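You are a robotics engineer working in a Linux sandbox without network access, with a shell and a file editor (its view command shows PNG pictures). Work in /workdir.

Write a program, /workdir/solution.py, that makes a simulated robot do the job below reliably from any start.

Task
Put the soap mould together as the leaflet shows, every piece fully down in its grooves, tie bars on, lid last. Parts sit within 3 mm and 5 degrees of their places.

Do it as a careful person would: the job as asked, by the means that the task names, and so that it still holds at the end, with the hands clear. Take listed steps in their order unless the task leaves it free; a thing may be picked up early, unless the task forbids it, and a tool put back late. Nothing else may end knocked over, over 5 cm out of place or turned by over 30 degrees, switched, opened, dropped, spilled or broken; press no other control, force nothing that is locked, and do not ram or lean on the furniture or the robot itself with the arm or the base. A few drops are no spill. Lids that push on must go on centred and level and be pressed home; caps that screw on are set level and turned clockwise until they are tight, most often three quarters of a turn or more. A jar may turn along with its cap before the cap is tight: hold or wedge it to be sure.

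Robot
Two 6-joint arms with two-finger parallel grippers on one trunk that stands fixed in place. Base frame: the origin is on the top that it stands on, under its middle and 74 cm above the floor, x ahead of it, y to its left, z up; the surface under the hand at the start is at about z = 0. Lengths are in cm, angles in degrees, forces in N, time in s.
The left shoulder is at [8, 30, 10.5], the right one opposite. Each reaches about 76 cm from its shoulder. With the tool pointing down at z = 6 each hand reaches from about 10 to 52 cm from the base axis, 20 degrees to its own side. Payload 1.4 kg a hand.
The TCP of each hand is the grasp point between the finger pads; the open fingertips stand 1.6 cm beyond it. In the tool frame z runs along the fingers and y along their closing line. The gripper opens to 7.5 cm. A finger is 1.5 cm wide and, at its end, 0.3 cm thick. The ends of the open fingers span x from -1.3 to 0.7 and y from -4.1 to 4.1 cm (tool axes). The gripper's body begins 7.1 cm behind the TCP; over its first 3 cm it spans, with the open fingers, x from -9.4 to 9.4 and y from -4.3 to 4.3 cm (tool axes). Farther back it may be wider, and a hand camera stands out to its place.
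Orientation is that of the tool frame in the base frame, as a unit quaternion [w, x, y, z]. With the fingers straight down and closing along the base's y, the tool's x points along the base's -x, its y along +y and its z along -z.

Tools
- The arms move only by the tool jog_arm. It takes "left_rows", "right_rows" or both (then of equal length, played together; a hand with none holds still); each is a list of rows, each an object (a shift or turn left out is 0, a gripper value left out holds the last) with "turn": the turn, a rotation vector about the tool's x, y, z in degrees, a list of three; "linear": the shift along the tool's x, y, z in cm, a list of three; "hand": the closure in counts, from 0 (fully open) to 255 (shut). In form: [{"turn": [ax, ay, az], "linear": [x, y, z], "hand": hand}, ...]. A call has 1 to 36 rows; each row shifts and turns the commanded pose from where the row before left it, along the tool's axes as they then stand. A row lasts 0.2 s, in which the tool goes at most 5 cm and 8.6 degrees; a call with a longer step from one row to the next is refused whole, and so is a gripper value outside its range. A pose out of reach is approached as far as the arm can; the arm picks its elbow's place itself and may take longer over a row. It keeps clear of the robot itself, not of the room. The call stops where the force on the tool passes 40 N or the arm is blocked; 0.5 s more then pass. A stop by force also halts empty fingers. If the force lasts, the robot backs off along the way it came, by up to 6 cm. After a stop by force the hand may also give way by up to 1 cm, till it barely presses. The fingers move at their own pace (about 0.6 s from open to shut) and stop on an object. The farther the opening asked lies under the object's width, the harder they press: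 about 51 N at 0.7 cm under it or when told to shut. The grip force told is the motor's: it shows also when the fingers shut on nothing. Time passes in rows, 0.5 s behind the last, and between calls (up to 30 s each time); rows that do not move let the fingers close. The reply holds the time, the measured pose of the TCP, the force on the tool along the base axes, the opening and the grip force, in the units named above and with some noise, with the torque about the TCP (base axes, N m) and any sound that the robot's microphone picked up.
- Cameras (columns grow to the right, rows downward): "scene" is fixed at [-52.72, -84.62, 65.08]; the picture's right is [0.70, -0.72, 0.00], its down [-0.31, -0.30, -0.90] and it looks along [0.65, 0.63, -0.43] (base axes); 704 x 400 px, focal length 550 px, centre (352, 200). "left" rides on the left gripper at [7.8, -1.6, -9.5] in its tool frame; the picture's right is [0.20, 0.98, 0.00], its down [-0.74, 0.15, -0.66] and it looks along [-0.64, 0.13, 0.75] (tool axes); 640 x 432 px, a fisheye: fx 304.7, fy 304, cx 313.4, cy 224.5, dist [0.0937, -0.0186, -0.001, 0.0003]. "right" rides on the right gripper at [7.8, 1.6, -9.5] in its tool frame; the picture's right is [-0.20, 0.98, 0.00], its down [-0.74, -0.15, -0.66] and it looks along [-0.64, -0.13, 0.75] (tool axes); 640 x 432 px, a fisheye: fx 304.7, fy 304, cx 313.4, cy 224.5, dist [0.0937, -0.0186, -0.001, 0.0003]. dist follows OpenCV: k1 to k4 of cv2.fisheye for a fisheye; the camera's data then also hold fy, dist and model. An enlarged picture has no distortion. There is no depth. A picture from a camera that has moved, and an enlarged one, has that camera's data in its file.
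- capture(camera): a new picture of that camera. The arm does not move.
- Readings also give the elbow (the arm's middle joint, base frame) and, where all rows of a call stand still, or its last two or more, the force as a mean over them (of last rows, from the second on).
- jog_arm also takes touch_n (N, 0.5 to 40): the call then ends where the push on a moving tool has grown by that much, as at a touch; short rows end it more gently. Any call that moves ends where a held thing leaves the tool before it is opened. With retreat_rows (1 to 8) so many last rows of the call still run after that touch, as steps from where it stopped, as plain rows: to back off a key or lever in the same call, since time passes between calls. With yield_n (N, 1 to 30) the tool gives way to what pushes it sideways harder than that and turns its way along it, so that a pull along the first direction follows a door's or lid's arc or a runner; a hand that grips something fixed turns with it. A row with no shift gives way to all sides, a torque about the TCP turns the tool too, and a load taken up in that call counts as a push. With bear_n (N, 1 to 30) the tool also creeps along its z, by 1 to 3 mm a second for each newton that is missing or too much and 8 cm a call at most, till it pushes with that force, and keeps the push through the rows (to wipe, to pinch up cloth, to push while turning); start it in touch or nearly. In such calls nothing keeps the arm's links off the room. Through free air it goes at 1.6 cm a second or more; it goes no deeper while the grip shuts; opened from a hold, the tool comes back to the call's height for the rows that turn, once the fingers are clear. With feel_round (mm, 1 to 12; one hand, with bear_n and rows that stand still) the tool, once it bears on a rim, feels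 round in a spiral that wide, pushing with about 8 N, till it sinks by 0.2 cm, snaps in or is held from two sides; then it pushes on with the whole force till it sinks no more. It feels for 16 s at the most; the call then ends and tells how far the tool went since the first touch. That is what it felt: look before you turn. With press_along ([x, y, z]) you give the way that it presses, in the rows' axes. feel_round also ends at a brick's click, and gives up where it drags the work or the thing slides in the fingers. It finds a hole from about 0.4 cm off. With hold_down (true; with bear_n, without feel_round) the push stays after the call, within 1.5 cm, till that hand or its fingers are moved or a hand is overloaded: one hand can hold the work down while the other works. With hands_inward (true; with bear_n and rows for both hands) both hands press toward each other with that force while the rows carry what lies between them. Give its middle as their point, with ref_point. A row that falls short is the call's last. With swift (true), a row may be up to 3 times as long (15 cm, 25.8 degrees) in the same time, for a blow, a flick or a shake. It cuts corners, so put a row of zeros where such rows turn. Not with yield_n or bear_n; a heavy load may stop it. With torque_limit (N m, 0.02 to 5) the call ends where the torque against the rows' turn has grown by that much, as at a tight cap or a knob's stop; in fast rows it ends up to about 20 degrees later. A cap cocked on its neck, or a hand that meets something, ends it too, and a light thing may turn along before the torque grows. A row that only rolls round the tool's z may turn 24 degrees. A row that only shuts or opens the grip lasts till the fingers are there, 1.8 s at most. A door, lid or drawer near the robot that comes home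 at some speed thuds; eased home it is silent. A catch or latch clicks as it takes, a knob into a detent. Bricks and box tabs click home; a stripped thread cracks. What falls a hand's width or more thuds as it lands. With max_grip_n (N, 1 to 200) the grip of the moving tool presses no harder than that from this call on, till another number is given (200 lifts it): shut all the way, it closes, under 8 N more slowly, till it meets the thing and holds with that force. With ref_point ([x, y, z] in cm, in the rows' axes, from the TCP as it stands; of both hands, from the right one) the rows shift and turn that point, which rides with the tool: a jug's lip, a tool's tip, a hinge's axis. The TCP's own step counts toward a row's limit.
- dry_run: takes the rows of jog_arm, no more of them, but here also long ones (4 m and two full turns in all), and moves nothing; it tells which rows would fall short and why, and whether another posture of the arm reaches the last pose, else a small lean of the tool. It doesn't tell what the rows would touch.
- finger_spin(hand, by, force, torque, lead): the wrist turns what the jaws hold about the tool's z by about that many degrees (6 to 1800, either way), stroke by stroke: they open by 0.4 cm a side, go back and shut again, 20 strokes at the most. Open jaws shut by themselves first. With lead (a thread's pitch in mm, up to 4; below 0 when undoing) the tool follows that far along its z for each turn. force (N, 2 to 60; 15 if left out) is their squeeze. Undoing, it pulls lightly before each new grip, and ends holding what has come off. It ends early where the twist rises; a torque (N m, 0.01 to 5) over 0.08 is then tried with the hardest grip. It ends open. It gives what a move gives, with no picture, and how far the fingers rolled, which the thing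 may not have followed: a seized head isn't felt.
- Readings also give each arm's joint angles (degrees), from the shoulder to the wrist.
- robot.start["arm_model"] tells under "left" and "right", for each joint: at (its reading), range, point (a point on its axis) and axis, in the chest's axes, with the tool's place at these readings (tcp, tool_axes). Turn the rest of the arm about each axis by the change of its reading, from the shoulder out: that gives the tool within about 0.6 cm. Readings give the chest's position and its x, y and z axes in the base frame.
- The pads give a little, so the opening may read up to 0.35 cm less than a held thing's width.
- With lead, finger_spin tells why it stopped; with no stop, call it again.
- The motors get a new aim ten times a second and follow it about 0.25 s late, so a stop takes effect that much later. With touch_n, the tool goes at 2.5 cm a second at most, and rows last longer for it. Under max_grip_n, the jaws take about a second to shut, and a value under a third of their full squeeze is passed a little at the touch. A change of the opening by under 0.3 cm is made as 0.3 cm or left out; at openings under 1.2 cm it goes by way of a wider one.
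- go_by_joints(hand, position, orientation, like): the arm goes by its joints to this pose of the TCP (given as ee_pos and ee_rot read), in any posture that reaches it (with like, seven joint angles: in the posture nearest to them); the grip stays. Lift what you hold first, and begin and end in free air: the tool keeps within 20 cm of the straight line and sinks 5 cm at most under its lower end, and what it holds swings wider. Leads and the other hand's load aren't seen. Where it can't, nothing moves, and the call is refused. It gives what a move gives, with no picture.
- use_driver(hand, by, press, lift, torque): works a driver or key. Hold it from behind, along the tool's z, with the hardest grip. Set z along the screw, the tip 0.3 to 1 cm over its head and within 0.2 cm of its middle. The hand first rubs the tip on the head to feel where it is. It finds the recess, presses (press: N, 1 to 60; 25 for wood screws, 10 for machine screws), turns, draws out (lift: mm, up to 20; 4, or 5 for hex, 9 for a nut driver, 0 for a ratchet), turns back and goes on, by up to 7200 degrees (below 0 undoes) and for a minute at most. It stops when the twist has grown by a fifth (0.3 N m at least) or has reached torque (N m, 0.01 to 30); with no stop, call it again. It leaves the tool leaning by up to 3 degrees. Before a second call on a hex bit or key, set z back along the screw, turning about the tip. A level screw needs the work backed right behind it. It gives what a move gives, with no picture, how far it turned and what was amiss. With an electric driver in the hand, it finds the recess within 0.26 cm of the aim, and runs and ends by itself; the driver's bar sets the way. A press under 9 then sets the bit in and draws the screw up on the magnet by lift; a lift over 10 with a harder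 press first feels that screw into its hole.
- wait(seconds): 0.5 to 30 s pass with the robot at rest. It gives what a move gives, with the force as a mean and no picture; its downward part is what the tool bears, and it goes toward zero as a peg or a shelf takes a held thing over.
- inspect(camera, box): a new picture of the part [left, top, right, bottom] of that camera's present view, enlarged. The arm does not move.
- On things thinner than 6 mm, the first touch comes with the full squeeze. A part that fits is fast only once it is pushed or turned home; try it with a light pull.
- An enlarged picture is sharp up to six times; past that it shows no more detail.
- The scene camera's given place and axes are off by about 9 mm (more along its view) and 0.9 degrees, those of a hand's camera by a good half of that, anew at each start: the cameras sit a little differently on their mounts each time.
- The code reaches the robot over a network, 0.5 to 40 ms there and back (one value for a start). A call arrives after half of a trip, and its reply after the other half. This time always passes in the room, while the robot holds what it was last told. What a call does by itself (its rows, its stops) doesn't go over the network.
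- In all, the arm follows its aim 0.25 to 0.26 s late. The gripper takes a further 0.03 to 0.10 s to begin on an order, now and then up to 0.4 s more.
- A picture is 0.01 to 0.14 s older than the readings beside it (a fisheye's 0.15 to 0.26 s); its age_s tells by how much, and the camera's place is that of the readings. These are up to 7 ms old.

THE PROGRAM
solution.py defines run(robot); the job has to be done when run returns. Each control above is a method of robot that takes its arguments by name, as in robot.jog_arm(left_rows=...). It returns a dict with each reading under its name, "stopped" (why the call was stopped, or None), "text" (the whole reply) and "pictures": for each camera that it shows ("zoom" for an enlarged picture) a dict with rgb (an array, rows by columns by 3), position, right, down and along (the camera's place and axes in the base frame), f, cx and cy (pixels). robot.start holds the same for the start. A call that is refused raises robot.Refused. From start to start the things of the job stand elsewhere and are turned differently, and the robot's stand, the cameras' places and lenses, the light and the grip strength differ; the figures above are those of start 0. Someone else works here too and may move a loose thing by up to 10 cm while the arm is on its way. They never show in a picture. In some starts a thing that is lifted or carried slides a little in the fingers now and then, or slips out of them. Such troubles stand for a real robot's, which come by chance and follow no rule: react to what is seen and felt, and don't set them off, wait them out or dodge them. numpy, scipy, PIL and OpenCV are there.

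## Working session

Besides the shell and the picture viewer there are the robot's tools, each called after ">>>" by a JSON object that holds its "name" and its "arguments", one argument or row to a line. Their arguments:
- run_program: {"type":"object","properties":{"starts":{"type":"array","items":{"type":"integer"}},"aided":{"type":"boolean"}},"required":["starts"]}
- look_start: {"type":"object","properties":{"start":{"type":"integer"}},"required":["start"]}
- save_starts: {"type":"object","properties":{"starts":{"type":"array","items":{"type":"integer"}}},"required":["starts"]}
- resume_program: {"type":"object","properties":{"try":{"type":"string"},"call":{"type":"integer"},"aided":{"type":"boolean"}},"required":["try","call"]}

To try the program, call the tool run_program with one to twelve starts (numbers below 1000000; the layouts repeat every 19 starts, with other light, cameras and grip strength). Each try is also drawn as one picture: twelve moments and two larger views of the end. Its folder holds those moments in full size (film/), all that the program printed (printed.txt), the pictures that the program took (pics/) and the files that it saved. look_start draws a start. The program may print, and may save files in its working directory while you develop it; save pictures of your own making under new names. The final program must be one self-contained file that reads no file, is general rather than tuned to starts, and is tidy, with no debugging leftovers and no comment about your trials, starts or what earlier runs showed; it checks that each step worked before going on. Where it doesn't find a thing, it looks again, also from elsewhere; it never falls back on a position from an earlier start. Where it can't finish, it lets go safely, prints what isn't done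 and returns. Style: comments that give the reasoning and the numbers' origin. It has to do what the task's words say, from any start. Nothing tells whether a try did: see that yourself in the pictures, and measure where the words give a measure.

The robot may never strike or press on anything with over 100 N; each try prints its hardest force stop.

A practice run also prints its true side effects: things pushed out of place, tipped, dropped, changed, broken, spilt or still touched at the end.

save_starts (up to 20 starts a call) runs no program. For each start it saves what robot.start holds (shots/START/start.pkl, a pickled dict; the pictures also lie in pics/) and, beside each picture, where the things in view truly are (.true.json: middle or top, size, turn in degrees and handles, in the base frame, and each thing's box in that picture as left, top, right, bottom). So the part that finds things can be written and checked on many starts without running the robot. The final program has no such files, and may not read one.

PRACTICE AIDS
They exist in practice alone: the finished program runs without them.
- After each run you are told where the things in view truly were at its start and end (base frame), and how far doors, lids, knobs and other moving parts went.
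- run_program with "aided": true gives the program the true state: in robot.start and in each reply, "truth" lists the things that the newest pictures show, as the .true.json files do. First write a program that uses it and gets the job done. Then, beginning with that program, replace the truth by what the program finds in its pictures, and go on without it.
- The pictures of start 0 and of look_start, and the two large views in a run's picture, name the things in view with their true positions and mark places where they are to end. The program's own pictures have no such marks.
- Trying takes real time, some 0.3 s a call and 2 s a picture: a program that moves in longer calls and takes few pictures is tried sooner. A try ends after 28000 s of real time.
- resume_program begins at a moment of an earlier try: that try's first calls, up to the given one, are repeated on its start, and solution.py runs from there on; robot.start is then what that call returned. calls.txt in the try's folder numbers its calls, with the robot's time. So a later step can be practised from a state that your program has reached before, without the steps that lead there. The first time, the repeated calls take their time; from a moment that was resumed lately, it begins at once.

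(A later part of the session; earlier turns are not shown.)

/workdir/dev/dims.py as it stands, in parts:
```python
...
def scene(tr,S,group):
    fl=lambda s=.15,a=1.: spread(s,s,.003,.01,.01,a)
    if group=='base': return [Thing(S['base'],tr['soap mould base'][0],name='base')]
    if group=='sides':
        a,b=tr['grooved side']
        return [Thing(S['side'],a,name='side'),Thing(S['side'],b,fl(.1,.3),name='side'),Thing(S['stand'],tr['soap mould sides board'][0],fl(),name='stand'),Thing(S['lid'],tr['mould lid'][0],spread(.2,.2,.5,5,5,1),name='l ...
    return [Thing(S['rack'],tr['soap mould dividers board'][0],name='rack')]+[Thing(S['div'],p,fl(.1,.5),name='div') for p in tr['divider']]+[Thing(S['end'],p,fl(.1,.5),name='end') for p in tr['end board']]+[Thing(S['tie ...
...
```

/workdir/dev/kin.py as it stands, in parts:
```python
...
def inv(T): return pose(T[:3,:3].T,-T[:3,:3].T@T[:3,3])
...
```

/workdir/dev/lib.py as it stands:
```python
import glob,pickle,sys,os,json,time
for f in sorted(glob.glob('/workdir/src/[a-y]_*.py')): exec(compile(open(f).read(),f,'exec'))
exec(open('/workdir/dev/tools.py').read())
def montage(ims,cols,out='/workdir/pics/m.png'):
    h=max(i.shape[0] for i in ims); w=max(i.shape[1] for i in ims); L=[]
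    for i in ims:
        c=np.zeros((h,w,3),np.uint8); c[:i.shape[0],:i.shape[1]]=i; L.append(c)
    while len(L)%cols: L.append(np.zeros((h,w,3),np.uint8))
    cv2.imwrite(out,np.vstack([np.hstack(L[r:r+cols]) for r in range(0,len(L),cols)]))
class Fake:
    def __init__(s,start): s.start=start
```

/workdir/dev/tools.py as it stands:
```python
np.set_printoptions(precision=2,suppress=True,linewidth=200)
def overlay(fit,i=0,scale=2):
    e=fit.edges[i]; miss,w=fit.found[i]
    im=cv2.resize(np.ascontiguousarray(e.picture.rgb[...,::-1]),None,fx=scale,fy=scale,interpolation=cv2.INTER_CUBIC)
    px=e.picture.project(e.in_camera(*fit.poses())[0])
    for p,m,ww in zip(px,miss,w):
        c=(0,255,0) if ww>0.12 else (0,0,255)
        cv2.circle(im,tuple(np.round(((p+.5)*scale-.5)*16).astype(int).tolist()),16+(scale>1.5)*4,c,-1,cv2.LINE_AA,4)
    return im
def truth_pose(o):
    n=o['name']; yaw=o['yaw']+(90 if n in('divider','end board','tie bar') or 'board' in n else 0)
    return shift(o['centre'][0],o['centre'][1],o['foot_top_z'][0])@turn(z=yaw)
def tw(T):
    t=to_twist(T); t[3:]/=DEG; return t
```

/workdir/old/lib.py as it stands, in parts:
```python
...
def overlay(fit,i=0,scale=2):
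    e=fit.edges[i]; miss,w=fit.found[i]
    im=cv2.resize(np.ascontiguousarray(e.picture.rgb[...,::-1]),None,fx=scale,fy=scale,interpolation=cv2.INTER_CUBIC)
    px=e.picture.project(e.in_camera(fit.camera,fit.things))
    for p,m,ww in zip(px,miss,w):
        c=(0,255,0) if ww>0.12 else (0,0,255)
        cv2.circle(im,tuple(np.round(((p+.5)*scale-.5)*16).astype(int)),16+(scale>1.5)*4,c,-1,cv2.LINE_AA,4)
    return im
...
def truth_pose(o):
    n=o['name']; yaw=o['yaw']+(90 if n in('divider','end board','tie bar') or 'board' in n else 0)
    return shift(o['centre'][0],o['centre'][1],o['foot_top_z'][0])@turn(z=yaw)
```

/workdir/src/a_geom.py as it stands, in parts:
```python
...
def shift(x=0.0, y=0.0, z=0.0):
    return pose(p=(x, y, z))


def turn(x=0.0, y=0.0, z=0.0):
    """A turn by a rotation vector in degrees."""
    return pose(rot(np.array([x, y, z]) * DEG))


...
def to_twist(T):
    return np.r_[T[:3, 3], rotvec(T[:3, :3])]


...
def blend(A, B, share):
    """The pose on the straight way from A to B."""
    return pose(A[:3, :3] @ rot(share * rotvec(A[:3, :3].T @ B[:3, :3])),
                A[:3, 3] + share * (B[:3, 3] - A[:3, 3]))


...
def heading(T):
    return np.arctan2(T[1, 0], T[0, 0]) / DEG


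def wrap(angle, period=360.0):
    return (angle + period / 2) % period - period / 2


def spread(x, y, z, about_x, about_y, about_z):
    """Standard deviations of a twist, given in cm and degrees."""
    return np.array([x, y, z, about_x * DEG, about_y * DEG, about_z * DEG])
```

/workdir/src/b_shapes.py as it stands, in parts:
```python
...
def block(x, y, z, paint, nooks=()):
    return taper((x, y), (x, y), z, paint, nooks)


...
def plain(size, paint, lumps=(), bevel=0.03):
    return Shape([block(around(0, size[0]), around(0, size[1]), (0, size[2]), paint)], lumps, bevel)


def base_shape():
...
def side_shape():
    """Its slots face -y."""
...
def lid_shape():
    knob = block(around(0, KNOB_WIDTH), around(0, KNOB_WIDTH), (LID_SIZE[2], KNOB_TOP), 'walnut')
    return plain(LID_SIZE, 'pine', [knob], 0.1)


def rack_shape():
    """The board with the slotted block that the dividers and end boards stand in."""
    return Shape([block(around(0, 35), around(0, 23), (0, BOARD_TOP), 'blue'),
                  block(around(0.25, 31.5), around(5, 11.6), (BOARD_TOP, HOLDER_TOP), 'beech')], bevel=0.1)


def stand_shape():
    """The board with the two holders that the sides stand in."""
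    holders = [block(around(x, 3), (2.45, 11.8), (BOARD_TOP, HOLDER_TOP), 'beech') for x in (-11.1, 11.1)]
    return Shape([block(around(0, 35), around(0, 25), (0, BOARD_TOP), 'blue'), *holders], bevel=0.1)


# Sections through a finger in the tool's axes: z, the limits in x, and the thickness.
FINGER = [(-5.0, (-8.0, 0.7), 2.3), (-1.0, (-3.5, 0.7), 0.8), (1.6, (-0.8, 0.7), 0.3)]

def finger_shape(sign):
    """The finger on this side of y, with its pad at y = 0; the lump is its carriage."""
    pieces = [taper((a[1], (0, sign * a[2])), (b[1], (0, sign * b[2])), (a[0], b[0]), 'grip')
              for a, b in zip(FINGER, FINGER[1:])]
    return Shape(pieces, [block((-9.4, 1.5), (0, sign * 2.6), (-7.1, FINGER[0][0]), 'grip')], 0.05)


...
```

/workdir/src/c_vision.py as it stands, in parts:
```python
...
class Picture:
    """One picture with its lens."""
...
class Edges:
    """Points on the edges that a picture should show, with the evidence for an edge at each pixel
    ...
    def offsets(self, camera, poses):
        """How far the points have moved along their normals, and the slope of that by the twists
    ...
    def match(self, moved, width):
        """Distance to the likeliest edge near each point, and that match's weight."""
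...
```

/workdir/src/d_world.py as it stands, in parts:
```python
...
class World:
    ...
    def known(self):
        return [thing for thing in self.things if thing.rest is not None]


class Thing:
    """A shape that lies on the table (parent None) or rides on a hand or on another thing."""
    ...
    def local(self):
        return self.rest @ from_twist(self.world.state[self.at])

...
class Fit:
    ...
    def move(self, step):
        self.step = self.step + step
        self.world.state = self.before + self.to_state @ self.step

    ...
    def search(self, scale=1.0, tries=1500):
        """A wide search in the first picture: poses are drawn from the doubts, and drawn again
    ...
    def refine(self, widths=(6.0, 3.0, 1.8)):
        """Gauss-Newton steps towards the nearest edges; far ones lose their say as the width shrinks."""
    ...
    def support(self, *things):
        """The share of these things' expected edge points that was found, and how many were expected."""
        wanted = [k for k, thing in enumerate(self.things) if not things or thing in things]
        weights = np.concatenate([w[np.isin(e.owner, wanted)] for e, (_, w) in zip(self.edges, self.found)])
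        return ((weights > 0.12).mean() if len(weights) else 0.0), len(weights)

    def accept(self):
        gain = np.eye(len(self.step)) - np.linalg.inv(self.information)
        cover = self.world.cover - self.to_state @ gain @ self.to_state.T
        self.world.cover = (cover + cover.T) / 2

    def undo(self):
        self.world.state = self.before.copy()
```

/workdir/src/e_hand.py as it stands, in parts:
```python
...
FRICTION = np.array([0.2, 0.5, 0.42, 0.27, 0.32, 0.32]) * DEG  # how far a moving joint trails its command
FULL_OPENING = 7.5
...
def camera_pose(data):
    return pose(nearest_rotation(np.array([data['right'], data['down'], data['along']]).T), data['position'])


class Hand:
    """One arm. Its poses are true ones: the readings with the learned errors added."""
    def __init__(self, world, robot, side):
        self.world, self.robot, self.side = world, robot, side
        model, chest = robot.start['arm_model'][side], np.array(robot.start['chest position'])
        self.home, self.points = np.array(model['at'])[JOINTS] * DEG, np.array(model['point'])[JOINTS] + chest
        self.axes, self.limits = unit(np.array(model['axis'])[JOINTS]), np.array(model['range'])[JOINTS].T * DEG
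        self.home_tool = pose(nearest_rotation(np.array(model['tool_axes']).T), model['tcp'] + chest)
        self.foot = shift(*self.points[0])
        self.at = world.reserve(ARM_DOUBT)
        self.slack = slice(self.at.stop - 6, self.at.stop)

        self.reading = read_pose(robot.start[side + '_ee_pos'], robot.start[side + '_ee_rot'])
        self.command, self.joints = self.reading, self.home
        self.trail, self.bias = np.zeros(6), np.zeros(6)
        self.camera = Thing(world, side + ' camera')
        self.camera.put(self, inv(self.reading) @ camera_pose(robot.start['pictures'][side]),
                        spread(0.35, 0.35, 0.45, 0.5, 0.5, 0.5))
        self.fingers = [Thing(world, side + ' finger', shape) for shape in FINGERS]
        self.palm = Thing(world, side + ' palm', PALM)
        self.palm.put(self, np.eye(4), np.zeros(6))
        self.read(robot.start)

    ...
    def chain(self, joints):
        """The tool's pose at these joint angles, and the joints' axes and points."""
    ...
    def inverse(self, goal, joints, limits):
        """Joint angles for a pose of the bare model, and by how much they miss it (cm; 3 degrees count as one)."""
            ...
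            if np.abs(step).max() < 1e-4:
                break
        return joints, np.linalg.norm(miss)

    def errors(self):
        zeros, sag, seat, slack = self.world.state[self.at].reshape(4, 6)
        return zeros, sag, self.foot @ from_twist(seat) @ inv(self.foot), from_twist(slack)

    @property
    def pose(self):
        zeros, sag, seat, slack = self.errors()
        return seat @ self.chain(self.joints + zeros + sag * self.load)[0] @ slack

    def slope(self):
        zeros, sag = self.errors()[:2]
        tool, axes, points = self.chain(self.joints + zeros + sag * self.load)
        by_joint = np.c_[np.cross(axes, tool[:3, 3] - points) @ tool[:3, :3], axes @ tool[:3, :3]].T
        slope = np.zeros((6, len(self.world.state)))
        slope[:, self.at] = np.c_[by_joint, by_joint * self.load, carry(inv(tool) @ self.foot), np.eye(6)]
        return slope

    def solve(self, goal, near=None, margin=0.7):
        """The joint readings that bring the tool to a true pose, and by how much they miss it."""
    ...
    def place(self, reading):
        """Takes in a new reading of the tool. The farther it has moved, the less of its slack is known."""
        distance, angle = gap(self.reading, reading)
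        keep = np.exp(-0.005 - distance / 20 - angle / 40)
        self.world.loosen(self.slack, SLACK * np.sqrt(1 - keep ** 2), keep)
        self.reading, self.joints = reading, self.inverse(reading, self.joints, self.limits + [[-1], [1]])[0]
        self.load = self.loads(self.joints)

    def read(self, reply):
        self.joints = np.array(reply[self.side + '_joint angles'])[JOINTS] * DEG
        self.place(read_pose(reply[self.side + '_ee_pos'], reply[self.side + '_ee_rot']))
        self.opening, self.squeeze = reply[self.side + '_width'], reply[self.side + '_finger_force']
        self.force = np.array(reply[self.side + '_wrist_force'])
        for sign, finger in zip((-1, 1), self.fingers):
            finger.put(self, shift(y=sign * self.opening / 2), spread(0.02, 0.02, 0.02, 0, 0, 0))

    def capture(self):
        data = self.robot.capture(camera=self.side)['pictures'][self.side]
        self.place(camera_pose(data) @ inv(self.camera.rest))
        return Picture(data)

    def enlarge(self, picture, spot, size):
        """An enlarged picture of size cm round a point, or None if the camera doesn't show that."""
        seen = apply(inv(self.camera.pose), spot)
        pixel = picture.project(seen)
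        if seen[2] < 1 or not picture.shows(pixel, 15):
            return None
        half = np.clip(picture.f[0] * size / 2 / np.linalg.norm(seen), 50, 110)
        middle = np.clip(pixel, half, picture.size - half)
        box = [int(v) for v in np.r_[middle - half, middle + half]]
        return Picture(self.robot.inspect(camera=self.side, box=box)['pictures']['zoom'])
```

View /workdir/pics/m.png

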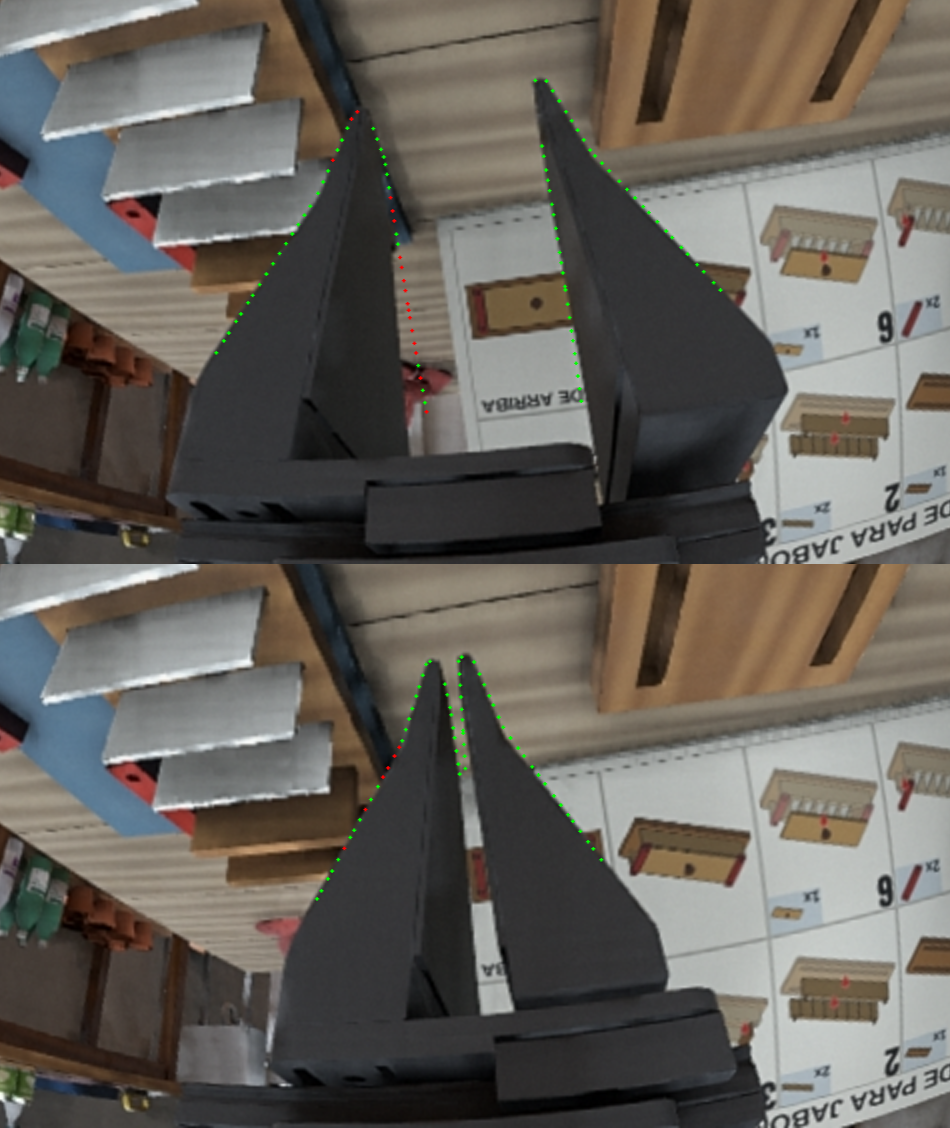

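```bash
cd /workdir/dev && cat > fing.py <<'E'
from lib import *
G=[]
for run in ('005_start9','006_start13','006_start14'):
    L=pickle.load(open(f'../runs/{run}/log.pkl','rb')); last=L[0][2]; g={s:[(last,last['pictures'][s])] for s in('left','right')}
    for i,(n,a,r) in enumerate(L):
        if n=='jog_arm': last=r
        if n=='capture' and a['camera']!='scene' and (i>len(L)-30 or run[2]=='5'): g[a['camera']].append((last,r['pictures'][a['camera']]))
    for s in g: G.append((L[0][2],s,g[s])); print(run,s,[x[0][s+'_width'] for x in g[s]])
for n in range(19):
    st=pickle.load(open(f'../shots/{n}/start.pkl','rb'))
    if n in(9,13,14): continue
    for s in('left','right'): G.append((st,s,[(st,st['pictures'][s])]))
Z=np.array([-5.0,-1.0,0.9,1.6])
par=np.array([[-6,-2.7,-1.3,-0.8],[0.7,0.7,0.7,0.7],[2.3,0.8,0.43,0.3]]); p0=par.copy()
sig=np.array([[2,2,1,.3],[1,.5,.2,.02],[1,.5,.2,.1]]).ravel()
mounts=[np.zeros(6) for g in G]; ms=spread(.35,.35,.45,.5,.5,.5)
for it,width in enumerate((10,8,6,4,3,3,2.5,2.5)):
    FINGER[:]=[(z,(a,b),t) for z,a,b,t in zip(Z,*par)]
    import builtins; FINGERS=(finger_shape(-1),finger_shape(1))
    n=par.size; N=n+6*len(G); Hs=np.zeros((N,N)); b=np.zeros(N); Hs[:n,:n]=np.diag(1/sig**2); b[:n]=-(par-p0).ravel()/sig**2; res=[]; sup=[]; ims=[]
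    for gi,(st,s,pics) in enumerate(G):
        w=World(); h=Hand(w,Fake(st),s); at=slice(n+6*gi,n+6*gi+6)
        w.state[h.camera.at]=mounts[gi]
        Hs[at,at]+=np.diag(1/ms**2); b[at]-=mounts[gi]/ms**2
        for k,(rep,d) in enumerate(pics):
            h.read(rep); pic=Picture(d)
            f=Fit(w,h.camera,[pic],h.fingers)
            if it==0 and k==0: f.search().refine((10,6)); mounts[gi]=w.state[h.camera.at].copy()
            cam,poses=f.poses(); e=Edges(pic,cam,f.things,poses,h.fingers,int(width+3),6.0)
            moved,sl=e.offsets(cam,poses); miss,wt=e.match(moved,width); f.edges=[e]; f.found=[(miss,wt)]
            if gi in(2,3) and k in (1,3): ims.append(overlay(f)[300:750,300:1100])
            own=sl.reshape(len(sl),-1,6)[np.arange(len(sl)),e.owner+1,:3]
            B=np.array([np.interp(e.local[:,2],Z,v) for v in np.eye(len(Z))]).T
            front=np.abs(e.local[:,0]-B@par[1])<np.abs(e.local[:,0]-B@par[0]); outer=np.abs(e.local[:,1])>(B@par[2])/2
            J=np.zeros((len(sl),N)); J[:,:n]=np.c_[B*(own[:,0]*~front)[:,None],B*(own[:,0]*front)[:,None],B*(own[:,1]*outer*np.sign(e.local[:,1]))[:,None]]; J[:,at]=sl[:,:6]
            W=wt/(0.3*width)**2; Hs+=J.T@(W[:,None]*J); b+=J.T@(W*miss); res+=list(miss[wt>.12]); sup+=list(wt>.12)
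    x=np.linalg.solve(Hs,b); par=par+x[:n].reshape(par.shape)
    for gi in range(len(G)): mounts[gi]=mounts[gi]+x[n+6*gi:n+6*gi+6]
    print(it,np.std(res).round(2),np.mean(sup).round(2),par.ravel())
M=np.array(mounts); M[:,3:]/=DEG; print(M[:6],M.mean(0),M.std(0))
montage(ims,2)
E
python3 fing.py
```

```text
005_start9 left [7.5, 0.0, 0.99, 2.2, 4.0, 7.5]
005_start9 right [7.5, 0.0, 0.99, 2.2, 4.0, 7.5]
006_start13 left [7.51, 7.51, 3.7, 1.59, 0.41]
006_start13 right [7.51, 7.51, 3.7, 1.59, 0.41]
006_start14 left [7.49, 7.49, 3.69, 1.6, 0.42]
006_start14 right [7.49, 7.49, 3.69, 1.6, 0.42]
0 2.44 0.97 [-3.64 -1.7  -1.16 -0.64  0.69  0.68  0.69  0.7   2.34  0.75  0.4   0.3 ]
1 2.08 0.94 [-1.59 -0.53 -0.89 -0.36  0.73  0.69  0.69  0.69  2.36  0.67  0.36  0.26]
2 1.74 0.87 [-2.42  0.62 -0.58 -0.07  0.76  0.69  0.71  0.69  2.41  0.59  0.32  0.23]
3 1.26 0.78 [-3.77  1.39 -0.19  0.18  0.78  0.68  0.71  0.69  2.46  0.53  0.29  0.2 ]
4 1.02 0.72 [-3.09  1.23  0.23  0.37  0.78  0.67  0.72  0.69  2.53  0.47  0.25  0.17]
5 1.01 0.72 [-2.35  0.82  0.65  0.52  0.77  0.66  0.74  0.69  2.6   0.41  0.21  0.15]
6 0.92 0.69 [-2.24  0.79  0.7   0.82  0.74  0.63  0.78  0.69  2.69  0.36  0.14  0.12]
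7 0.94 0.69 [-2.03  0.74  0.75  0.78  0.7   0.59  0.84  0.69  2.79  0.31  0.08  0.09]
[[ 0.39 -0.77 -1.73  0.45 -0.3   0.21]
 [-0.22 -0.27 -0.32 -0.44 -0.15 -0.43]
 [ 0.3   0.09 -0.16  0.12  0.05  0.4 ]
 [-0.49 -0.42 -0.12  0.52 -0.29 -0.24]
 [ 0.16 -0.46 -0.09  0.31 -0.42 -0.24]
 [ 0.1  -0.52  0.78  0.18 -0.06 -0.08]] [ 0.02 -0.1   0.12  0.25  0.01 -0.02] [0.34 0.32 0.63 0.31 0.32 0.26]
```

```bash
cd /workdir/dev && sed -i 's/import builtins; FINGERS=/import lib; lib.FINGERS=/' fing.py && python3 fing.py | tail -16
```

```text
006_start14 left [7.49, 7.49, 3.69, 1.6, 0.42]
006_start14 right [7.49, 7.49, 3.69, 1.6, 0.42]
0 1.34 0.98 [-5.32 -2.63 -1.27 -0.59  0.7   0.69  0.71  0.7   2.32  0.71  0.39  0.28]
1 0.98 0.98 [-5.21 -2.55 -1.19 -0.46  0.77  0.72  0.74  0.69  2.29  0.69  0.38  0.27]
2 0.82 0.97 [-5.17 -2.53 -1.15 -0.43  0.78  0.72  0.76  0.69  2.29  0.7   0.37  0.27]
3 0.69 0.96 [-5.17 -2.52 -1.14 -0.41  0.78  0.72  0.75  0.69  2.29  0.7   0.38  0.27]
4 0.61 0.94 [-5.18 -2.51 -1.13 -0.39  0.78  0.72  0.75  0.69  2.31  0.71  0.39  0.27]
5 0.59 0.94 [-5.19 -2.51 -1.13 -0.39  0.77  0.72  0.75  0.69  2.32  0.71  0.39  0.28]
6 0.53 0.93 [-5.22 -2.5  -1.12 -0.39  0.76  0.71  0.74  0.69  2.33  0.72  0.39  0.28]
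7 0.51 0.92 [-5.24 -2.5  -1.12 -0.38  0.75  0.71  0.74  0.69  2.34  0.72  0.4   0.28]
[[ 0.38 -0.71 -1.9   0.58 -0.18  0.14]
 [-0.18 -0.25 -0.47 -0.46 -0.37 -0.3 ]
 [ 0.3   0.08 -0.3  -0.04  0.1   0.25]
 [-0.47 -0.43 -0.24  0.42 -0.4  -0.1 ]
 [ 0.16 -0.47 -0.22  0.14 -0.38 -0.38]
 [ 0.07 -0.53  0.71  0.07  0.11  0.06]] [ 0.01 -0.14  0.02 -0.02  0.05 -0.01] [0.37 0.32 0.64 0.31 0.55 0.36]
```

```bash
cd /workdir/dev && sed -i 's/ms=spread(.35,.35,.45,.5,.5,.5)/ms=spread(.35,.35,.8,.5,.5,.5)/' fing.py && sed -i 's/spread(0.35, 0.35, 0.45, 0.5, 0.5, 0.5)/spread(0.35, 0.35, 0.8, 0.5, 0.5, 0.5)/' ../src/e_hand.py && python3 fing.py | tail -8
```

```text
6 0.53 0.93 [-5.21 -2.5  -1.12 -0.38  0.76  0.71  0.74  0.69  2.33  0.72  0.39  0.28]
7 0.51 0.92 [-5.24 -2.5  -1.12 -0.38  0.75  0.71  0.74  0.69  2.34  0.72  0.39  0.28]
[[ 0.38 -0.71 -1.9   0.58 -0.18  0.14]
 [-0.18 -0.25 -0.47 -0.46 -0.37 -0.3 ]
 [ 0.3   0.08 -0.3  -0.04  0.1   0.25]
 [-0.47 -0.43 -0.24  0.42 -0.4  -0.1 ]
 [ 0.16 -0.47 -0.22  0.15 -0.38 -0.38]
 [ 0.07 -0.53  0.71  0.07  0.11  0.05]] [ 0.01 -0.14  0.03 -0.02  0.05 -0.01] [0.37 0.32 0.64 0.31 0.56 0.36]
```

```bash
cd /workdir && python3 - <<'E'
s=open('src/b_shapes.py').read()
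s=s.replace("FINGER = [(-5.0, (-8.0, 0.7), 2.3), (-1.0, (-3.5, 0.7), 0.8), (1.6, (-0.8, 0.7), 0.3)]","FINGER = [(-5.0, (-5.2, 0.75), 2.34), (-1.0, (-2.5, 0.72), 0.72), (0.9, (-1.12, 0.73), 0.39), (1.6, (-0.38, 0.7), 0.28)]")
s=s.replace("block((-9.4, 1.5), (0, sign * 2.6), (-7.1, FINGER[0][0]), 'grip')","block((-5.5, 1.0), (0, sign * 2.6), (-7.1, FINGER[0][0]), 'grip')")
open('src/b_shapes.py','w').write(s)
E
cd dev && cat > reach.py <<'E'
from lib import *
def aimed(l): return turn(y=180-l)
for n in range(19):
    st=pickle.load(open(f'../shots/{n}/start.pkl','rb')); T={}
    for f in glob.glob(f'../shots/{n}/pics/*.true.json'):
        for o in json.load(open(f))['things']: T[(o['name'],tuple(o['centre']))]=o
    e=[o for o in T.values() if o['name']=='end board']
    if not e: continue
    o=max(e,key=lambda o:o['centre'][0]); P=truth_pose(o); w=World(); h=Hand(w,Fake(st),'right'); out=[]
    for z in (4.0,5.9):
      row=[]
      for lean in (0,20,35,50):
        best=99
        for flip in (0,180):
          for tilt in np.arange(0,20,1.0):
            G=P@turn(z=flip)@shift(z=z); s=np.sign(G[0,1]); G=G@turn(x=s*tilt)@aimed(lean)
            if h.solve(G)[1]<.02: best=min(best,tilt); break
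        row.append(int(best))
      out.append(row)
    print(n,o['centre'],o['yaw'],out)
E
python3 reach.py
```

```text
0 [50.5, -21.5, 4.4] 0.0 [[0, 0, 0, 0], [0, 0, 0, 0]]
1 [50.2, -21.7, 4.4] 3.0 [[0, 0, 0, 0], [0, 0, 0, 0]]
2 [50.5, -26.5, 4.4] 0.0 [[0, 0, 0, 0], [0, 0, 0, 0]]
3 [50.0, -20.7, 4.4] 1.0 [[0, 0, 0, 0], [0, 0, 0, 0]]
4 [50.5, -26.5, 4.4] 0.0 [[0, 0, 0, 0], [0, 0, 0, 0]]
5 [50.5, -31.5, 4.4] 0.0 [[0, 0, 0, 0], [0, 0, 0, 2]]
6 [50.9, -22.4, 4.4] 0.0 [[0, 0, 0, 0], [0, 0, 0, 0]]
7 [50.5, -21.5, 4.4] 0.0 [[0, 0, 0, 0], [0, 0, 0, 0]]
8 [50.5, -21.5, 4.4] 0.0 [[0, 0, 0, 0], [0, 0, 0, 0]]
9 [50.5, -31.5, 4.4] 0.0 [[0, 0, 0, 0], [0, 0, 0, 2]]
10 [50.5, -26.5, 4.4] 0.0 [[0, 0, 0, 0], [0, 0, 0, 0]]
11 [50.5, -21.5, 4.4] 0.0 [[0, 0, 0, 0], [0, 0, 0, 0]]
12 [49.8, -20.3, 4.4] -5.0 [[0, 0, 0, 0], [0, 0, 0, 0]]
13 [52.3, -22.3, 4.4] -1.0 [[0, 0, 0, 0], [0, 0, 0, 0]]
14 [50.5, -21.5, 4.4] 0.0 [[0, 0, 0, 0], [0, 0, 0, 0]]
15 [50.5, -17.3, 4.4] 1.0 [[0, 0, 0, 0], [0, 0, 0, 0]]
16 [51.8, -32.9, 4.4] -2.0 [[0, 0, 0, 1], [0, 0, 0, 4]]
17 [48.1, -19.6, 4.4] -3.0 [[0, 0, 0, 0], [0, 0, 0, 0]]
18 [50.5, -31.5, 4.4] 0.0 [[0, 0, 0, 0], [0, 0, 0, 2]]
```

```bash
cd /workdir/dev && cat > reach2.py <<'E'
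from lib import *
def aimed(l): return turn(y=180-l)
st=pickle.load(open(f'../shots/0/start.pkl','rb')); w=World(); h=Hand(w,Fake(st),'right')
for r in (30,36,40,44,47,50):
    print(r,[ (z,np.round(h.solve(shift(6+r,-30,z)@aimed(0),margin=-30)[0][3]/DEG).item()) for z in (3,5,7,9,11,13,15,17)])
for l in (0,20,40):
  for yaw in (90,-90): print(l,yaw,[h.solve(shift(52.3,-22.3,z)@turn(z=yaw)@aimed(l),margin=-30)[0]/DEG for z in (5,7)])
t=time.time(); h.solve(shift(40,-10,14)@turn(z=60)@aimed(20)); print(time.time()-t)
E
python3 reach2.py
```

```text
30 [(3, 57.0), (5, 61.0), (7, 65.0), (9, 70.0), (11, 74.0), (13, 79.0), (15, 83.0), (17, 88.0)]
36 [(3, 63.0), (5, 67.0), (7, 71.0), (9, 75.0), (11, 80.0), (13, 85.0), (15, 90.0), (17, 96.0)]
40 [(3, 69.0), (5, 73.0), (7, 77.0), (9, 82.0), (11, 87.0), (13, 94.0), (15, 102.0), (17, 109.0)]
44 [(3, 78.0), (5, 83.0), (7, 89.0), (9, 100.0), (11, 92.0), (13, 99.0), (15, 101.0), (17, 102.0)]
47 [(3, 104.0), (5, 89.0), (7, 92.0), (9, 93.0), (11, 95.0), (13, 97.0), (15, 99.0), (17, 101.0)]
50 [(3, 85.0), (5, 88.0), (7, 90.0), (9, 92.0), (11, 94.0), (13, 96.0), (15, 97.0), (17, 99.0)]
0 90 [array([ 14.64,  51.73,  47.05,  81.21,  89.99, -75.35]), array([ 14.64,  52.91,  40.3 ,  86.78,  89.99, -75.35])]
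0 -90 [array([ 4.08, 46.65, 56.16, 77.18, 89.99, 94.09]), array([ 4.08, 47.05, 50.9 , 82.04, 89.99, 94.09])]
20 90 [array([  7.56,  46.48,  55.34,  75.44,  70.17, -81.96]), array([  7.56,  47.02,  49.83,  80.4 ,  70.17, -81.96])]
20 -90 [array([ 11.31,  51.47,  46.44,  86.17, 109.59, 102.01]), array([ 11.31,  52.82,  39.35,  91.9 , 109.59, 102.01])]
40 90 [array([  0.47,  46.16,  59.44,  74.  ,  50.  , -89.38]), array([  0.47,  46.21,  54.81,  78.59,  50.  , -89.38])]
40 -90 [array([ 17.98,  66.59,  21.64, 106.27, 127.69, 112.95]), array([ 18.04,  74.19,   1.17, 118.  , 127.88, 112.57])]
0.0012929439544677734
```

```bash
cd /workdir && cat >> src/e_hand.py <<'E'
    def look(self, *spots, size=8.0, picture=None):
        """Improves the world from a new picture, and from enlarged ones round the given points.
        Returns the fit; things that are not where they were thought to be have no say in it."""
        pictures = [picture or self.capture()]
        traced = [thing for thing in self.world.known() if thing.parent is None or thing.name[-4:] != 'nger']
        fit = self.agree(pictures, traced)
        closer = [p for p in (self.enlarge(pictures[0], spot() if callable(spot) else spot, size) for spot in spots) if p]
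        if closer and fit.traced:
            fit.pictures = pictures + closer
            fit.refine((3.0, 1.8))
        fit.accept()
        return fit

    def agree(self, pictures, traced):
        """The fit of as many of these things as agree with the pictures."""
        while True:
            fit = Fit(self.world, self.camera, pictures, traced).search().refine()
            if fit.support()[0] < 0.6 and traced:
                first = fit.support()[0], fit.step
                fit.move(-fit.step)
                if fit.search(2.5).refine().support()[0] < first[0]:
                    fit.move(first[1] - fit.step)
                    fit.refine((3.0, 1.8))
            shares = {thing: fit.support(thing) for thing in traced}
            wrong = [thing for thing, (share, count) in shares.items() if count >= 8 and share < 0.45]
            if not wrong:
                return fit
            fit.undo()
            traced = [thing for thing in traced if thing not in wrong]

    # ---- motion

    def play(self, path, opening=None, rest=1, **options):
        """Moves through joint readings, a row each. A joint's command leads by its friction,
        so that the tool keeps to the path where joints start or turn back."""
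        rows, joints = [], self.joints
        lead = self.inverse(self.command, joints, self.limits + [[-1], [1]])[0] - joints - self.bias
        for wanted in path:
            lead, joints = np.clip(lead + 4 * (wanted - joints), -FRICTION, FRICTION), wanted
            rows.append(self.chain(np.clip(joints + lead + self.bias, *self.limits))[0])
        return self.send(rows, opening, rest, **options)

    def send(self, commands, opening=None, rest=1, **options):
        """Sends commanded poses as rows. Returns why the arm stopped early, or None."""
        rows = []
        for command in commands:
            distance, angle = gap(self.command, command)
            count = int(max(distance / 4.8, angle / 8.3)) + 1  # a row's limits are 5 cm and 8.6 degrees
            for between in [blend(self.command, command, (k + 1) / count) for k in range(count)]:
                step = to_twist(inv(self.command) @ between)
                rows.append({'linear': step[:3].tolist(), 'turn': (step[3:] / DEG).tolist()})
                self.command = between
        rows += [{} for _ in range(rest)]
        if opening is not None:
            rows[0]['hand'] = int(round(255 * (1 - opening / FULL_OPENING)))
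        for first in range(0, len(rows), 36):
            reply = self.robot.jog_arm(**{self.side + '_rows': rows[first:first + 36]}, **options)
            self.read(reply)
            if reply['stopped']:
                self.command = self.reading
                return reply['stopped']

    def course(self, poses, pace, start=None):
        """Joint readings along straight lines through true poses, at pace cm a row."""
        path, last = [self.joints], self.pose if start is None else start
        for goal in poses:
            distance, angle = gap(last, goal)
            count = int(max(distance / pace, angle / (2 * pace))) + 1
            for k in range(count):
                path.append(self.solve(blend(last, goal, (k + 1) / count), path[-1])[0])
            last = goal
        return path[1:]

    def line(self, *poses, pace=2.0, **options):
        return self.play(self.course(poses, pace), **options)

    def swing(self, goal, pace=3.0, **options):
        """Goes a long way: evenly in the joints, which keeps within their ranges, but on a straight rise."""
        start, end = self.pose, self.solve(goal)[0]
        distance, angle = gap(start, goal)
        count = int(max(distance / pace, angle / (2 * pace), np.abs(end - self.joints).max() / DEG / 8)) + 1
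        path = []
        for share in np.arange(1, count + 1) / count:
            joints = self.joints + share * (end - self.joints)
            between = self.true_pose(joints)
            between[2, 3] = start[2, 3] + share * (goal[2, 3] - start[2, 3])
            path.append(self.solve(between, joints)[0])
        travel = np.abs(end - self.joints)
        stopped = self.play(path, **options)
        if not stopped:
            self.bias += 0.3 * (end - self.joints) * (travel > 3 * DEG)
        return stopped

    def grip(self, opening, **options):
        self.send([], opening, rest=5, **options)


E
python3 - <<'E'
s=open('/workdir/src/e_hand.py').read()
s=s.replace('''    @property
    def pose(self):
        zeros, sag, seat, slack = self.errors()
        return seat @ self.chain(self.joints + zeros + sag * self.load)[0] @ slack
''','''    def true_pose(self, joints):
        zeros, sag, seat, slack = self.errors()
        return seat @ self.chain(joints + zeros + sag * self.load)[0] @ slack

    @property
    def pose(self):
        return self.true_pose(self.joints)
''')
s=s.replace('''Picture(self.robot.inspect(camera=self.side, box=box)['pictures']['zoom'])


''','''Picture(self.robot.inspect(camera=self.side, box=box)['pictures']['zoom'])

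''')
open('/workdir/src/e_hand.py','w').write(s)
E
cd dev && cat >> tools.py <<'E'
SHAPES={'soap mould base':base_shape(),'grooved side':side_shape(),'mould lid':lid_shape(),'end board':plain(END_SIZE,'beech'),'divider':plain(DIVIDER_SIZE,'white',bevel=.06),'tie bar':plain(TIE_SIZE,'red',bevel=.08),'soap mould dividers board':rack_shape(),'soap mould sides board':stand_shape()}
E
cat > t3.py <<'E'
from lib import *
run=sys.argv[1]
L=pickle.load(open(f'../runs/{run}/log.pkl','rb')); st=L[0][2]
w=World(); H={s:Hand(w,Fake(st),s) for s in ('left','right')}
tr=[o for o in st['truth'] if o['name'] in SHAPES]; th=[]
sides=sorted([o for o in tr if o['name']=='grooved side'],key=lambda o:o['centre'][1])
for o in tr:
    t=Thing(w,o['name'],SHAPES[o['name']]); P=truth_pose(o)
    if o['name']=='grooved side': P=shift(*P[:3,3])@turn(z=wrap(o['yaw'],180)+(180 if o is sides[0] else 0))
    if 'board' in o['name'] and 'end' not in o['name']: P=shift(*P[:3,3])@turn(z=wrap(heading(P),180))
    loose=o['name'] in('tie bar','mould lid')
    t.put(None,P,spread(.1,.1,.3 if loose else .02,4 if loose else .1,4 if loose else .1,.6)); th.append((t,P))
for s,h in H.items():
    f=Fit(w,h.camera,[Picture(st['pictures'][s])],h.fingers).search().refine(); print(f.support(),tw(inv(h.camera.rest)@h.camera.local)); f.accept()
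ims=[]
for i,(n,a,r) in enumerate(L):
    if n=='jog_arm':
        for h in H.values(): h.read(r)
    if n=='capture' and a['camera']!='scene':
        h=H[a['camera']]; d=r['pictures'][a['camera']]; h.place(camera_pose(d)@inv(h.camera.rest)); t0=time.time()
        before=h.camera.pose; f=h.look(picture=Picture(d)); s=f.support()
        print(i,h.side,'%.2f %d'%s,'inn',tw(inv(before)@h.camera.pose),'chi %.1f'%np.linalg.norm(f.step),'drop',[t.name for t,_ in th if t not in f.traced],'%.2fs'%(time.time()-t0))
        ims.append(overlay(f,0,1))
for t,P in th: print(t.name,tw(inv(P)@t.pose))
for h in H.values(): x=w.state[h.at]; print(x[:12]/DEG,x[12:15],x[15:18]/DEG)
montage(ims[::15][:4],2)
E
python3 t3.py 006_start13
```

```text
(np.float64(0.968421052631579), 95) [ 0.21  0.08 -0.3  -0.03  0.43 -0.11]
(np.float64(0.9603960396039604), 101) [-0.45 -0.44 -0.24  0.39 -0.46  0.18]
4 right 0.89 802 inn [ 0.32  0.47 -0.04 -0.7  -1.46 -2.27] chi 3.6 drop [] 0.26s
7 right 0.89 731 inn [ 0.05  0.07 -0.07  0.09  0.11 -0.37] chi 4.5 drop ['soap mould sides board'] 0.40s
9 right 0.92 745 inn [-0.09  0.11 -0.16 -0.03 -0.21 -0.25] chi 5.0 drop [] 0.18s
12 right 0.89 666 inn [ 0.07 -0.09  0.03 -0.17 -0.09  0.19] chi 2.8 drop [] 0.18s
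14 right 0.90 678 inn [-0.    0.06  0.07  0.03  0.11 -0.14] chi 2.5 drop ['mould lid'] 0.32s
17 right 0.96 558 inn [-0.01  0.07  0.1  -0.05 -0.2   0.  ] chi 2.3 drop [] 0.14s
19 right 0.95 593 inn [-0.06  0.03  0.03 -0.13 -0.1   0.05] chi 3.0 drop [] 0.11s
22 right 0.92 503 inn [-0.03  0.05  0.   -0.01 -0.02  0.09] chi 2.2 drop [] 0.11s
24 right 0.88 717 inn [ 0.07  0.07  0.08 -0.03  0.1  -0.23] chi 5.5 drop [] 0.16s
27 right 0.89 723 inn [-0.02 -0.01 -0.02  0.04 -0.11  0.14] chi 2.2 drop [] 0.16s
29 right 0.94 496 inn [-0.06 -0.05  0.02  0.09  0.18 -0.15] chi 1.9 drop [] 0.10s
32 right 0.89 425 inn [-0.06 -0.01  0.05 -0.08 -0.1   0.26] chi 2.7 drop [] 0.10s
34 right 0.97 594 inn [ 0.01  0.06 -0.01  0.02 -0.07 -0.07] chi 1.4 drop [] 0.11s
37 right 0.93 551 inn [-0.02  0.02 -0.01  0.02 -0.01 -0.26] chi 2.0 drop [] 0.11s
40 right 0.83 633 inn [ 0.02  0.04 -0.01 -0.13 -0.21 -0.04] chi 7.9 drop [] 0.17s
43 right 0.89 561 inn [ 0.08 -0.11 -0.11 -0.14 -0.07 -0.12] chi 4.1 drop ['divider'] 0.30s
45 right 0.90 402 inn [-0.01 -0.05 -0.07 -0.06 -0.02  0.02] chi 1.8 drop ['mould lid'] 0.25s
48 right 0.86 555 inn [-0.06 -0.12 -0.18 -0.06  0.16 -0.13] chi 4.0 drop [] 0.14s
50 right 0.87 513 inn [ 0.1  -0.   -0.06 -0.    0.06 -0.16] chi 2.7 drop [] 0.13s
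53 right 0.78 570 inn [-0.09  0.09  0.02  0.   -0.36 -0.05] chi 3.4 drop [] 0.15s
55 right 0.95 514 inn [-0.04 -0.1  -0.02 -0.12  0.14 -0.15] chi 2.6 drop [] 0.14s
58 right 0.85 640 inn [-0.03  0.05  0.02  0.05 -0.08  0.05] chi 2.0 drop [] 0.16s
60 right 0.91 612 inn [ 0.01  0.07  0.03 -0.06 -0.08  0.07] chi 2.5 drop [] 0.14s
63 right 0.94 466 inn [-0.06 -0.03 -0.05 -0.01  0.06 -0.01] chi 1.4 drop [] 0.12s
65 right 0.89 522 inn [ 0.05 -0.02  0.03  0.06 -0.1  -0.04] chi 1.4 drop [] 0.14s
68 right 0.89 527 inn [-0.01 -0.02 -0.07 -0.04  0.13 -0.11] chi 2.3 drop [] 0.13s
70 right 0.91 504 inn [-0.02  0.01  0.03  0.11 -0.17  0.09] chi 2.0 drop [] 0.13s
73 right 0.94 646 inn [-0.01 -0.12 -0.05 -0.07  0.1  -0.19] chi 2.8 drop [] 0.14s
77 left 0.84 481 inn [-0.86  0.2   0.03  2.44  0.47 -2.5 ] chi 3.7 drop [] 0.14s
80 left 0.81 559 inn [ 0.14 -0.07  0.19 -0.57  0.11  0.1 ] chi 3.0 drop [] 0.15s
82 left 0.84 580 inn [-0.17  0.01  0.02 -0.17  0.02  0.19] chi 2.7 drop [] 0.14s
85 left 0.83 708 inn [ 0.01  0.04 -0.    0.05 -0.04  0.19] chi 2.3 drop [] 0.14s
87 left 0.94 408 inn [ 0.01  0.07  0.12 -0.09 -0.01 -0.19] chi 2.3 drop ['mould lid'] 0.23s
90 left 0.86 831 inn [-0.01 -0.01 -0.05  0.17  0.28  0.  ] chi 2.6 drop [] 0.20s
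92 left 0.88 476 inn [-0.07 -0.   -0.02 -0.15 -0.25  0.01] chi 2.5 drop [] 0.12s
95 left 0.91 622 inn [ 0.04  0.08  0.06  0.12 -0.06  0.15] chi 1.9 drop [] 0.15s
97 left 0.85 614 inn [ 0.04 -0.06 -0.17  0.02  0.25 -0.17] chi 3.9 drop [] 0.13s
100 left 0.91 518 inn [ 0.04  0.08  0.09 -0.02  0.08 -0.03] chi 2.1 drop [] 0.14s
102 left 0.84 858 inn [ 0.03  0.01 -0.01 -0.04  0.22 -0.09] chi 2.2 drop [] 0.15s
105 left 0.83 597 inn [-0.15  0.01 -0.03  0.01 -0.1   0.1 ] chi 2.7 drop [] 0.12s
107 left 0.92 236 inn [-0.07  0.08  0.12 -0.29 -0.   -0.08] chi 2.9 drop ['mould lid'] 0.23s
110 left 0.90 510 inn [-0.02 -0.03 -0.06  0.07 -0.15  0.21] chi 2.1 drop [] 0.12s
113 left 0.98 547 inn [ 0.09  0.03 -0.11  0.16  0.21  0.07] chi 1.8 drop [] 0.15s
116 left 0.90 605 inn [-0.06  0.09  0.02  0.04 -0.24  0.24] chi 2.7 drop [] 0.16s
118 left 0.89 593 inn [-0.07  0.11  0.06  0.06  0.11 -0.08] chi 2.0 drop [] 0.15s
121 left 0.86 527 inn [-0.22  0.04 -0.02 -0.02  0.05  0.29] chi 3.4 drop [] 0.13s
123 left 0.99 501 inn [ 0.09 -0.06 -0.05  0.04 -0.05 -0.12] chi 1.7 drop [] 0.12s
126 left 0.87 526 inn [-0.09  0.03  0.05 -0.09 -0.19  0.15] chi 2.4 drop ['mould lid'] 0.26s
128 left 0.97 491 inn [ 0.17  0.03  0.02  0.11  0.   -0.2 ] chi 3.0 drop [] 0.12s
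131 left 0.91 429 inn [-0.03  0.04  0.1   0.01 -0.08  0.03] chi 1.9 drop [] 0.14s
133 left 0.86 533 inn [-0.2  -0.08 -0.01 -0.05  0.13  0.23] chi 3.5 drop [] 0.13s
136 left 0.92 505 inn [-0.06  0.16  0.01  0.18  0.04  0.17] chi 2.6 drop [] 0.13s
138 left 0.91 540 inn [ 0.12 -0.13 -0.12 -0.04 -0.01 -0.15] chi 3.4 drop [] 0.14s
141 left 0.90 675 inn [ 0.02 -0.01  0.02  0.01 -0.14 -0.11] chi 1.4 drop [] 0.14s
143 left 0.87 550 inn [-0.01  0.07  0.08 -0.09  0.04  0.05] chi 1.8 drop [] 0.15s
146 left 0.90 593 inn [-0.04 -0.06 -0.04  0.09 -0.21  0.09] chi 2.6 drop ['divider'] 0.28s
163 right 0.91 782 inn [-0.05  0.01  0.03 -0.   -0.02  0.11] chi 1.9 drop [] 0.15s
166 right 0.92 784 inn [ 0.    0.    0.   -0.03 -0.   -0.03] chi 1.8 drop [] 0.16s
169 right 0.93 809 inn [ 0.   -0.   -0.01 -0.    0.   -0.01] chi 1.2 drop [] 0.16s
172 right 0.92 828 inn [ 0.   -0.   -0.01 -0.    0.    0.  ] chi 1.1 drop [] 0.17s
178 left 0.85 626 inn [ 0.02  0.04  0.05 -0.01  0.03 -0.07] chi 1.5 drop [] 0.14s
181 left 0.86 659 inn [-0.01  0.01  0.01 -0.01  0.02 -0.02] chi 1.4 drop [] 0.14s
184 left 0.87 664 inn [-0.    0.   -0.   -0.01  0.01  0.03] chi 1.3 drop [] 0.15s
187 left 0.87 666 inn [-0.01  0.   -0.    0.01 -0.    0.01] chi 1.3 drop [] 0.15s
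soap mould base [ 0.01  0.03 -0.02 -0.01 -0.04 -0.45]
grooved side [ 0.   -0.02  0.02  0.11 -0.07 -0.12]
grooved side [ 0.    0.03  0.04  0.05 -0.02 -0.1 ]
mould lid [  0.01  -0.24   1.35 -10.47   3.77   0.52]
end board [-0.01 -0.01 -0.03 -0.04  0.02 -0.42]
end board [ 0.01  0.   -0.02 -0.02  0.05 -0.52]
divider [ 0.02  0.02  0.   -0.03  0.06 -0.53]
divider [ 0.04  0.01 -0.01 -0.12  0.03 -0.47]
divider [-0.04  0.02  0.   -0.06  0.02 -0.44]
divider [-0.01  0.02  0.01 -0.04 -0.01 -0.34]
divider [ 0.01  0.01  0.02 -0.05 -0.03 -0.35]
tie bar [-0.08 -0.02  0.04  0.75 -0.07 -0.05]
tie bar [-0.06 -0.02  0.03  0.64  0.02 -0.03]
soap mould dividers board [ 0.04 -0.06  0.03 -0.11  0.03 -0.48]
soap mould sides board [-0.02  0.01 -0.04 -0.15  0.02  0.01]
[-0.01  0.17  0.56  2.12  0.35  1.85  0.    0.04 -0.01  0.84  1.3  -0.  ] [ 1.17  0.   -0.23] [ 0.01 -1.1   0.  ]
[ 0.2  -0.21  0.08 -1.78  0.87 -0.73  0.    0.03 -0.01  0.47  1.05  0.1 ] [-0.66  0.19  0.07] [-0.15 -0.47  0.02]
```

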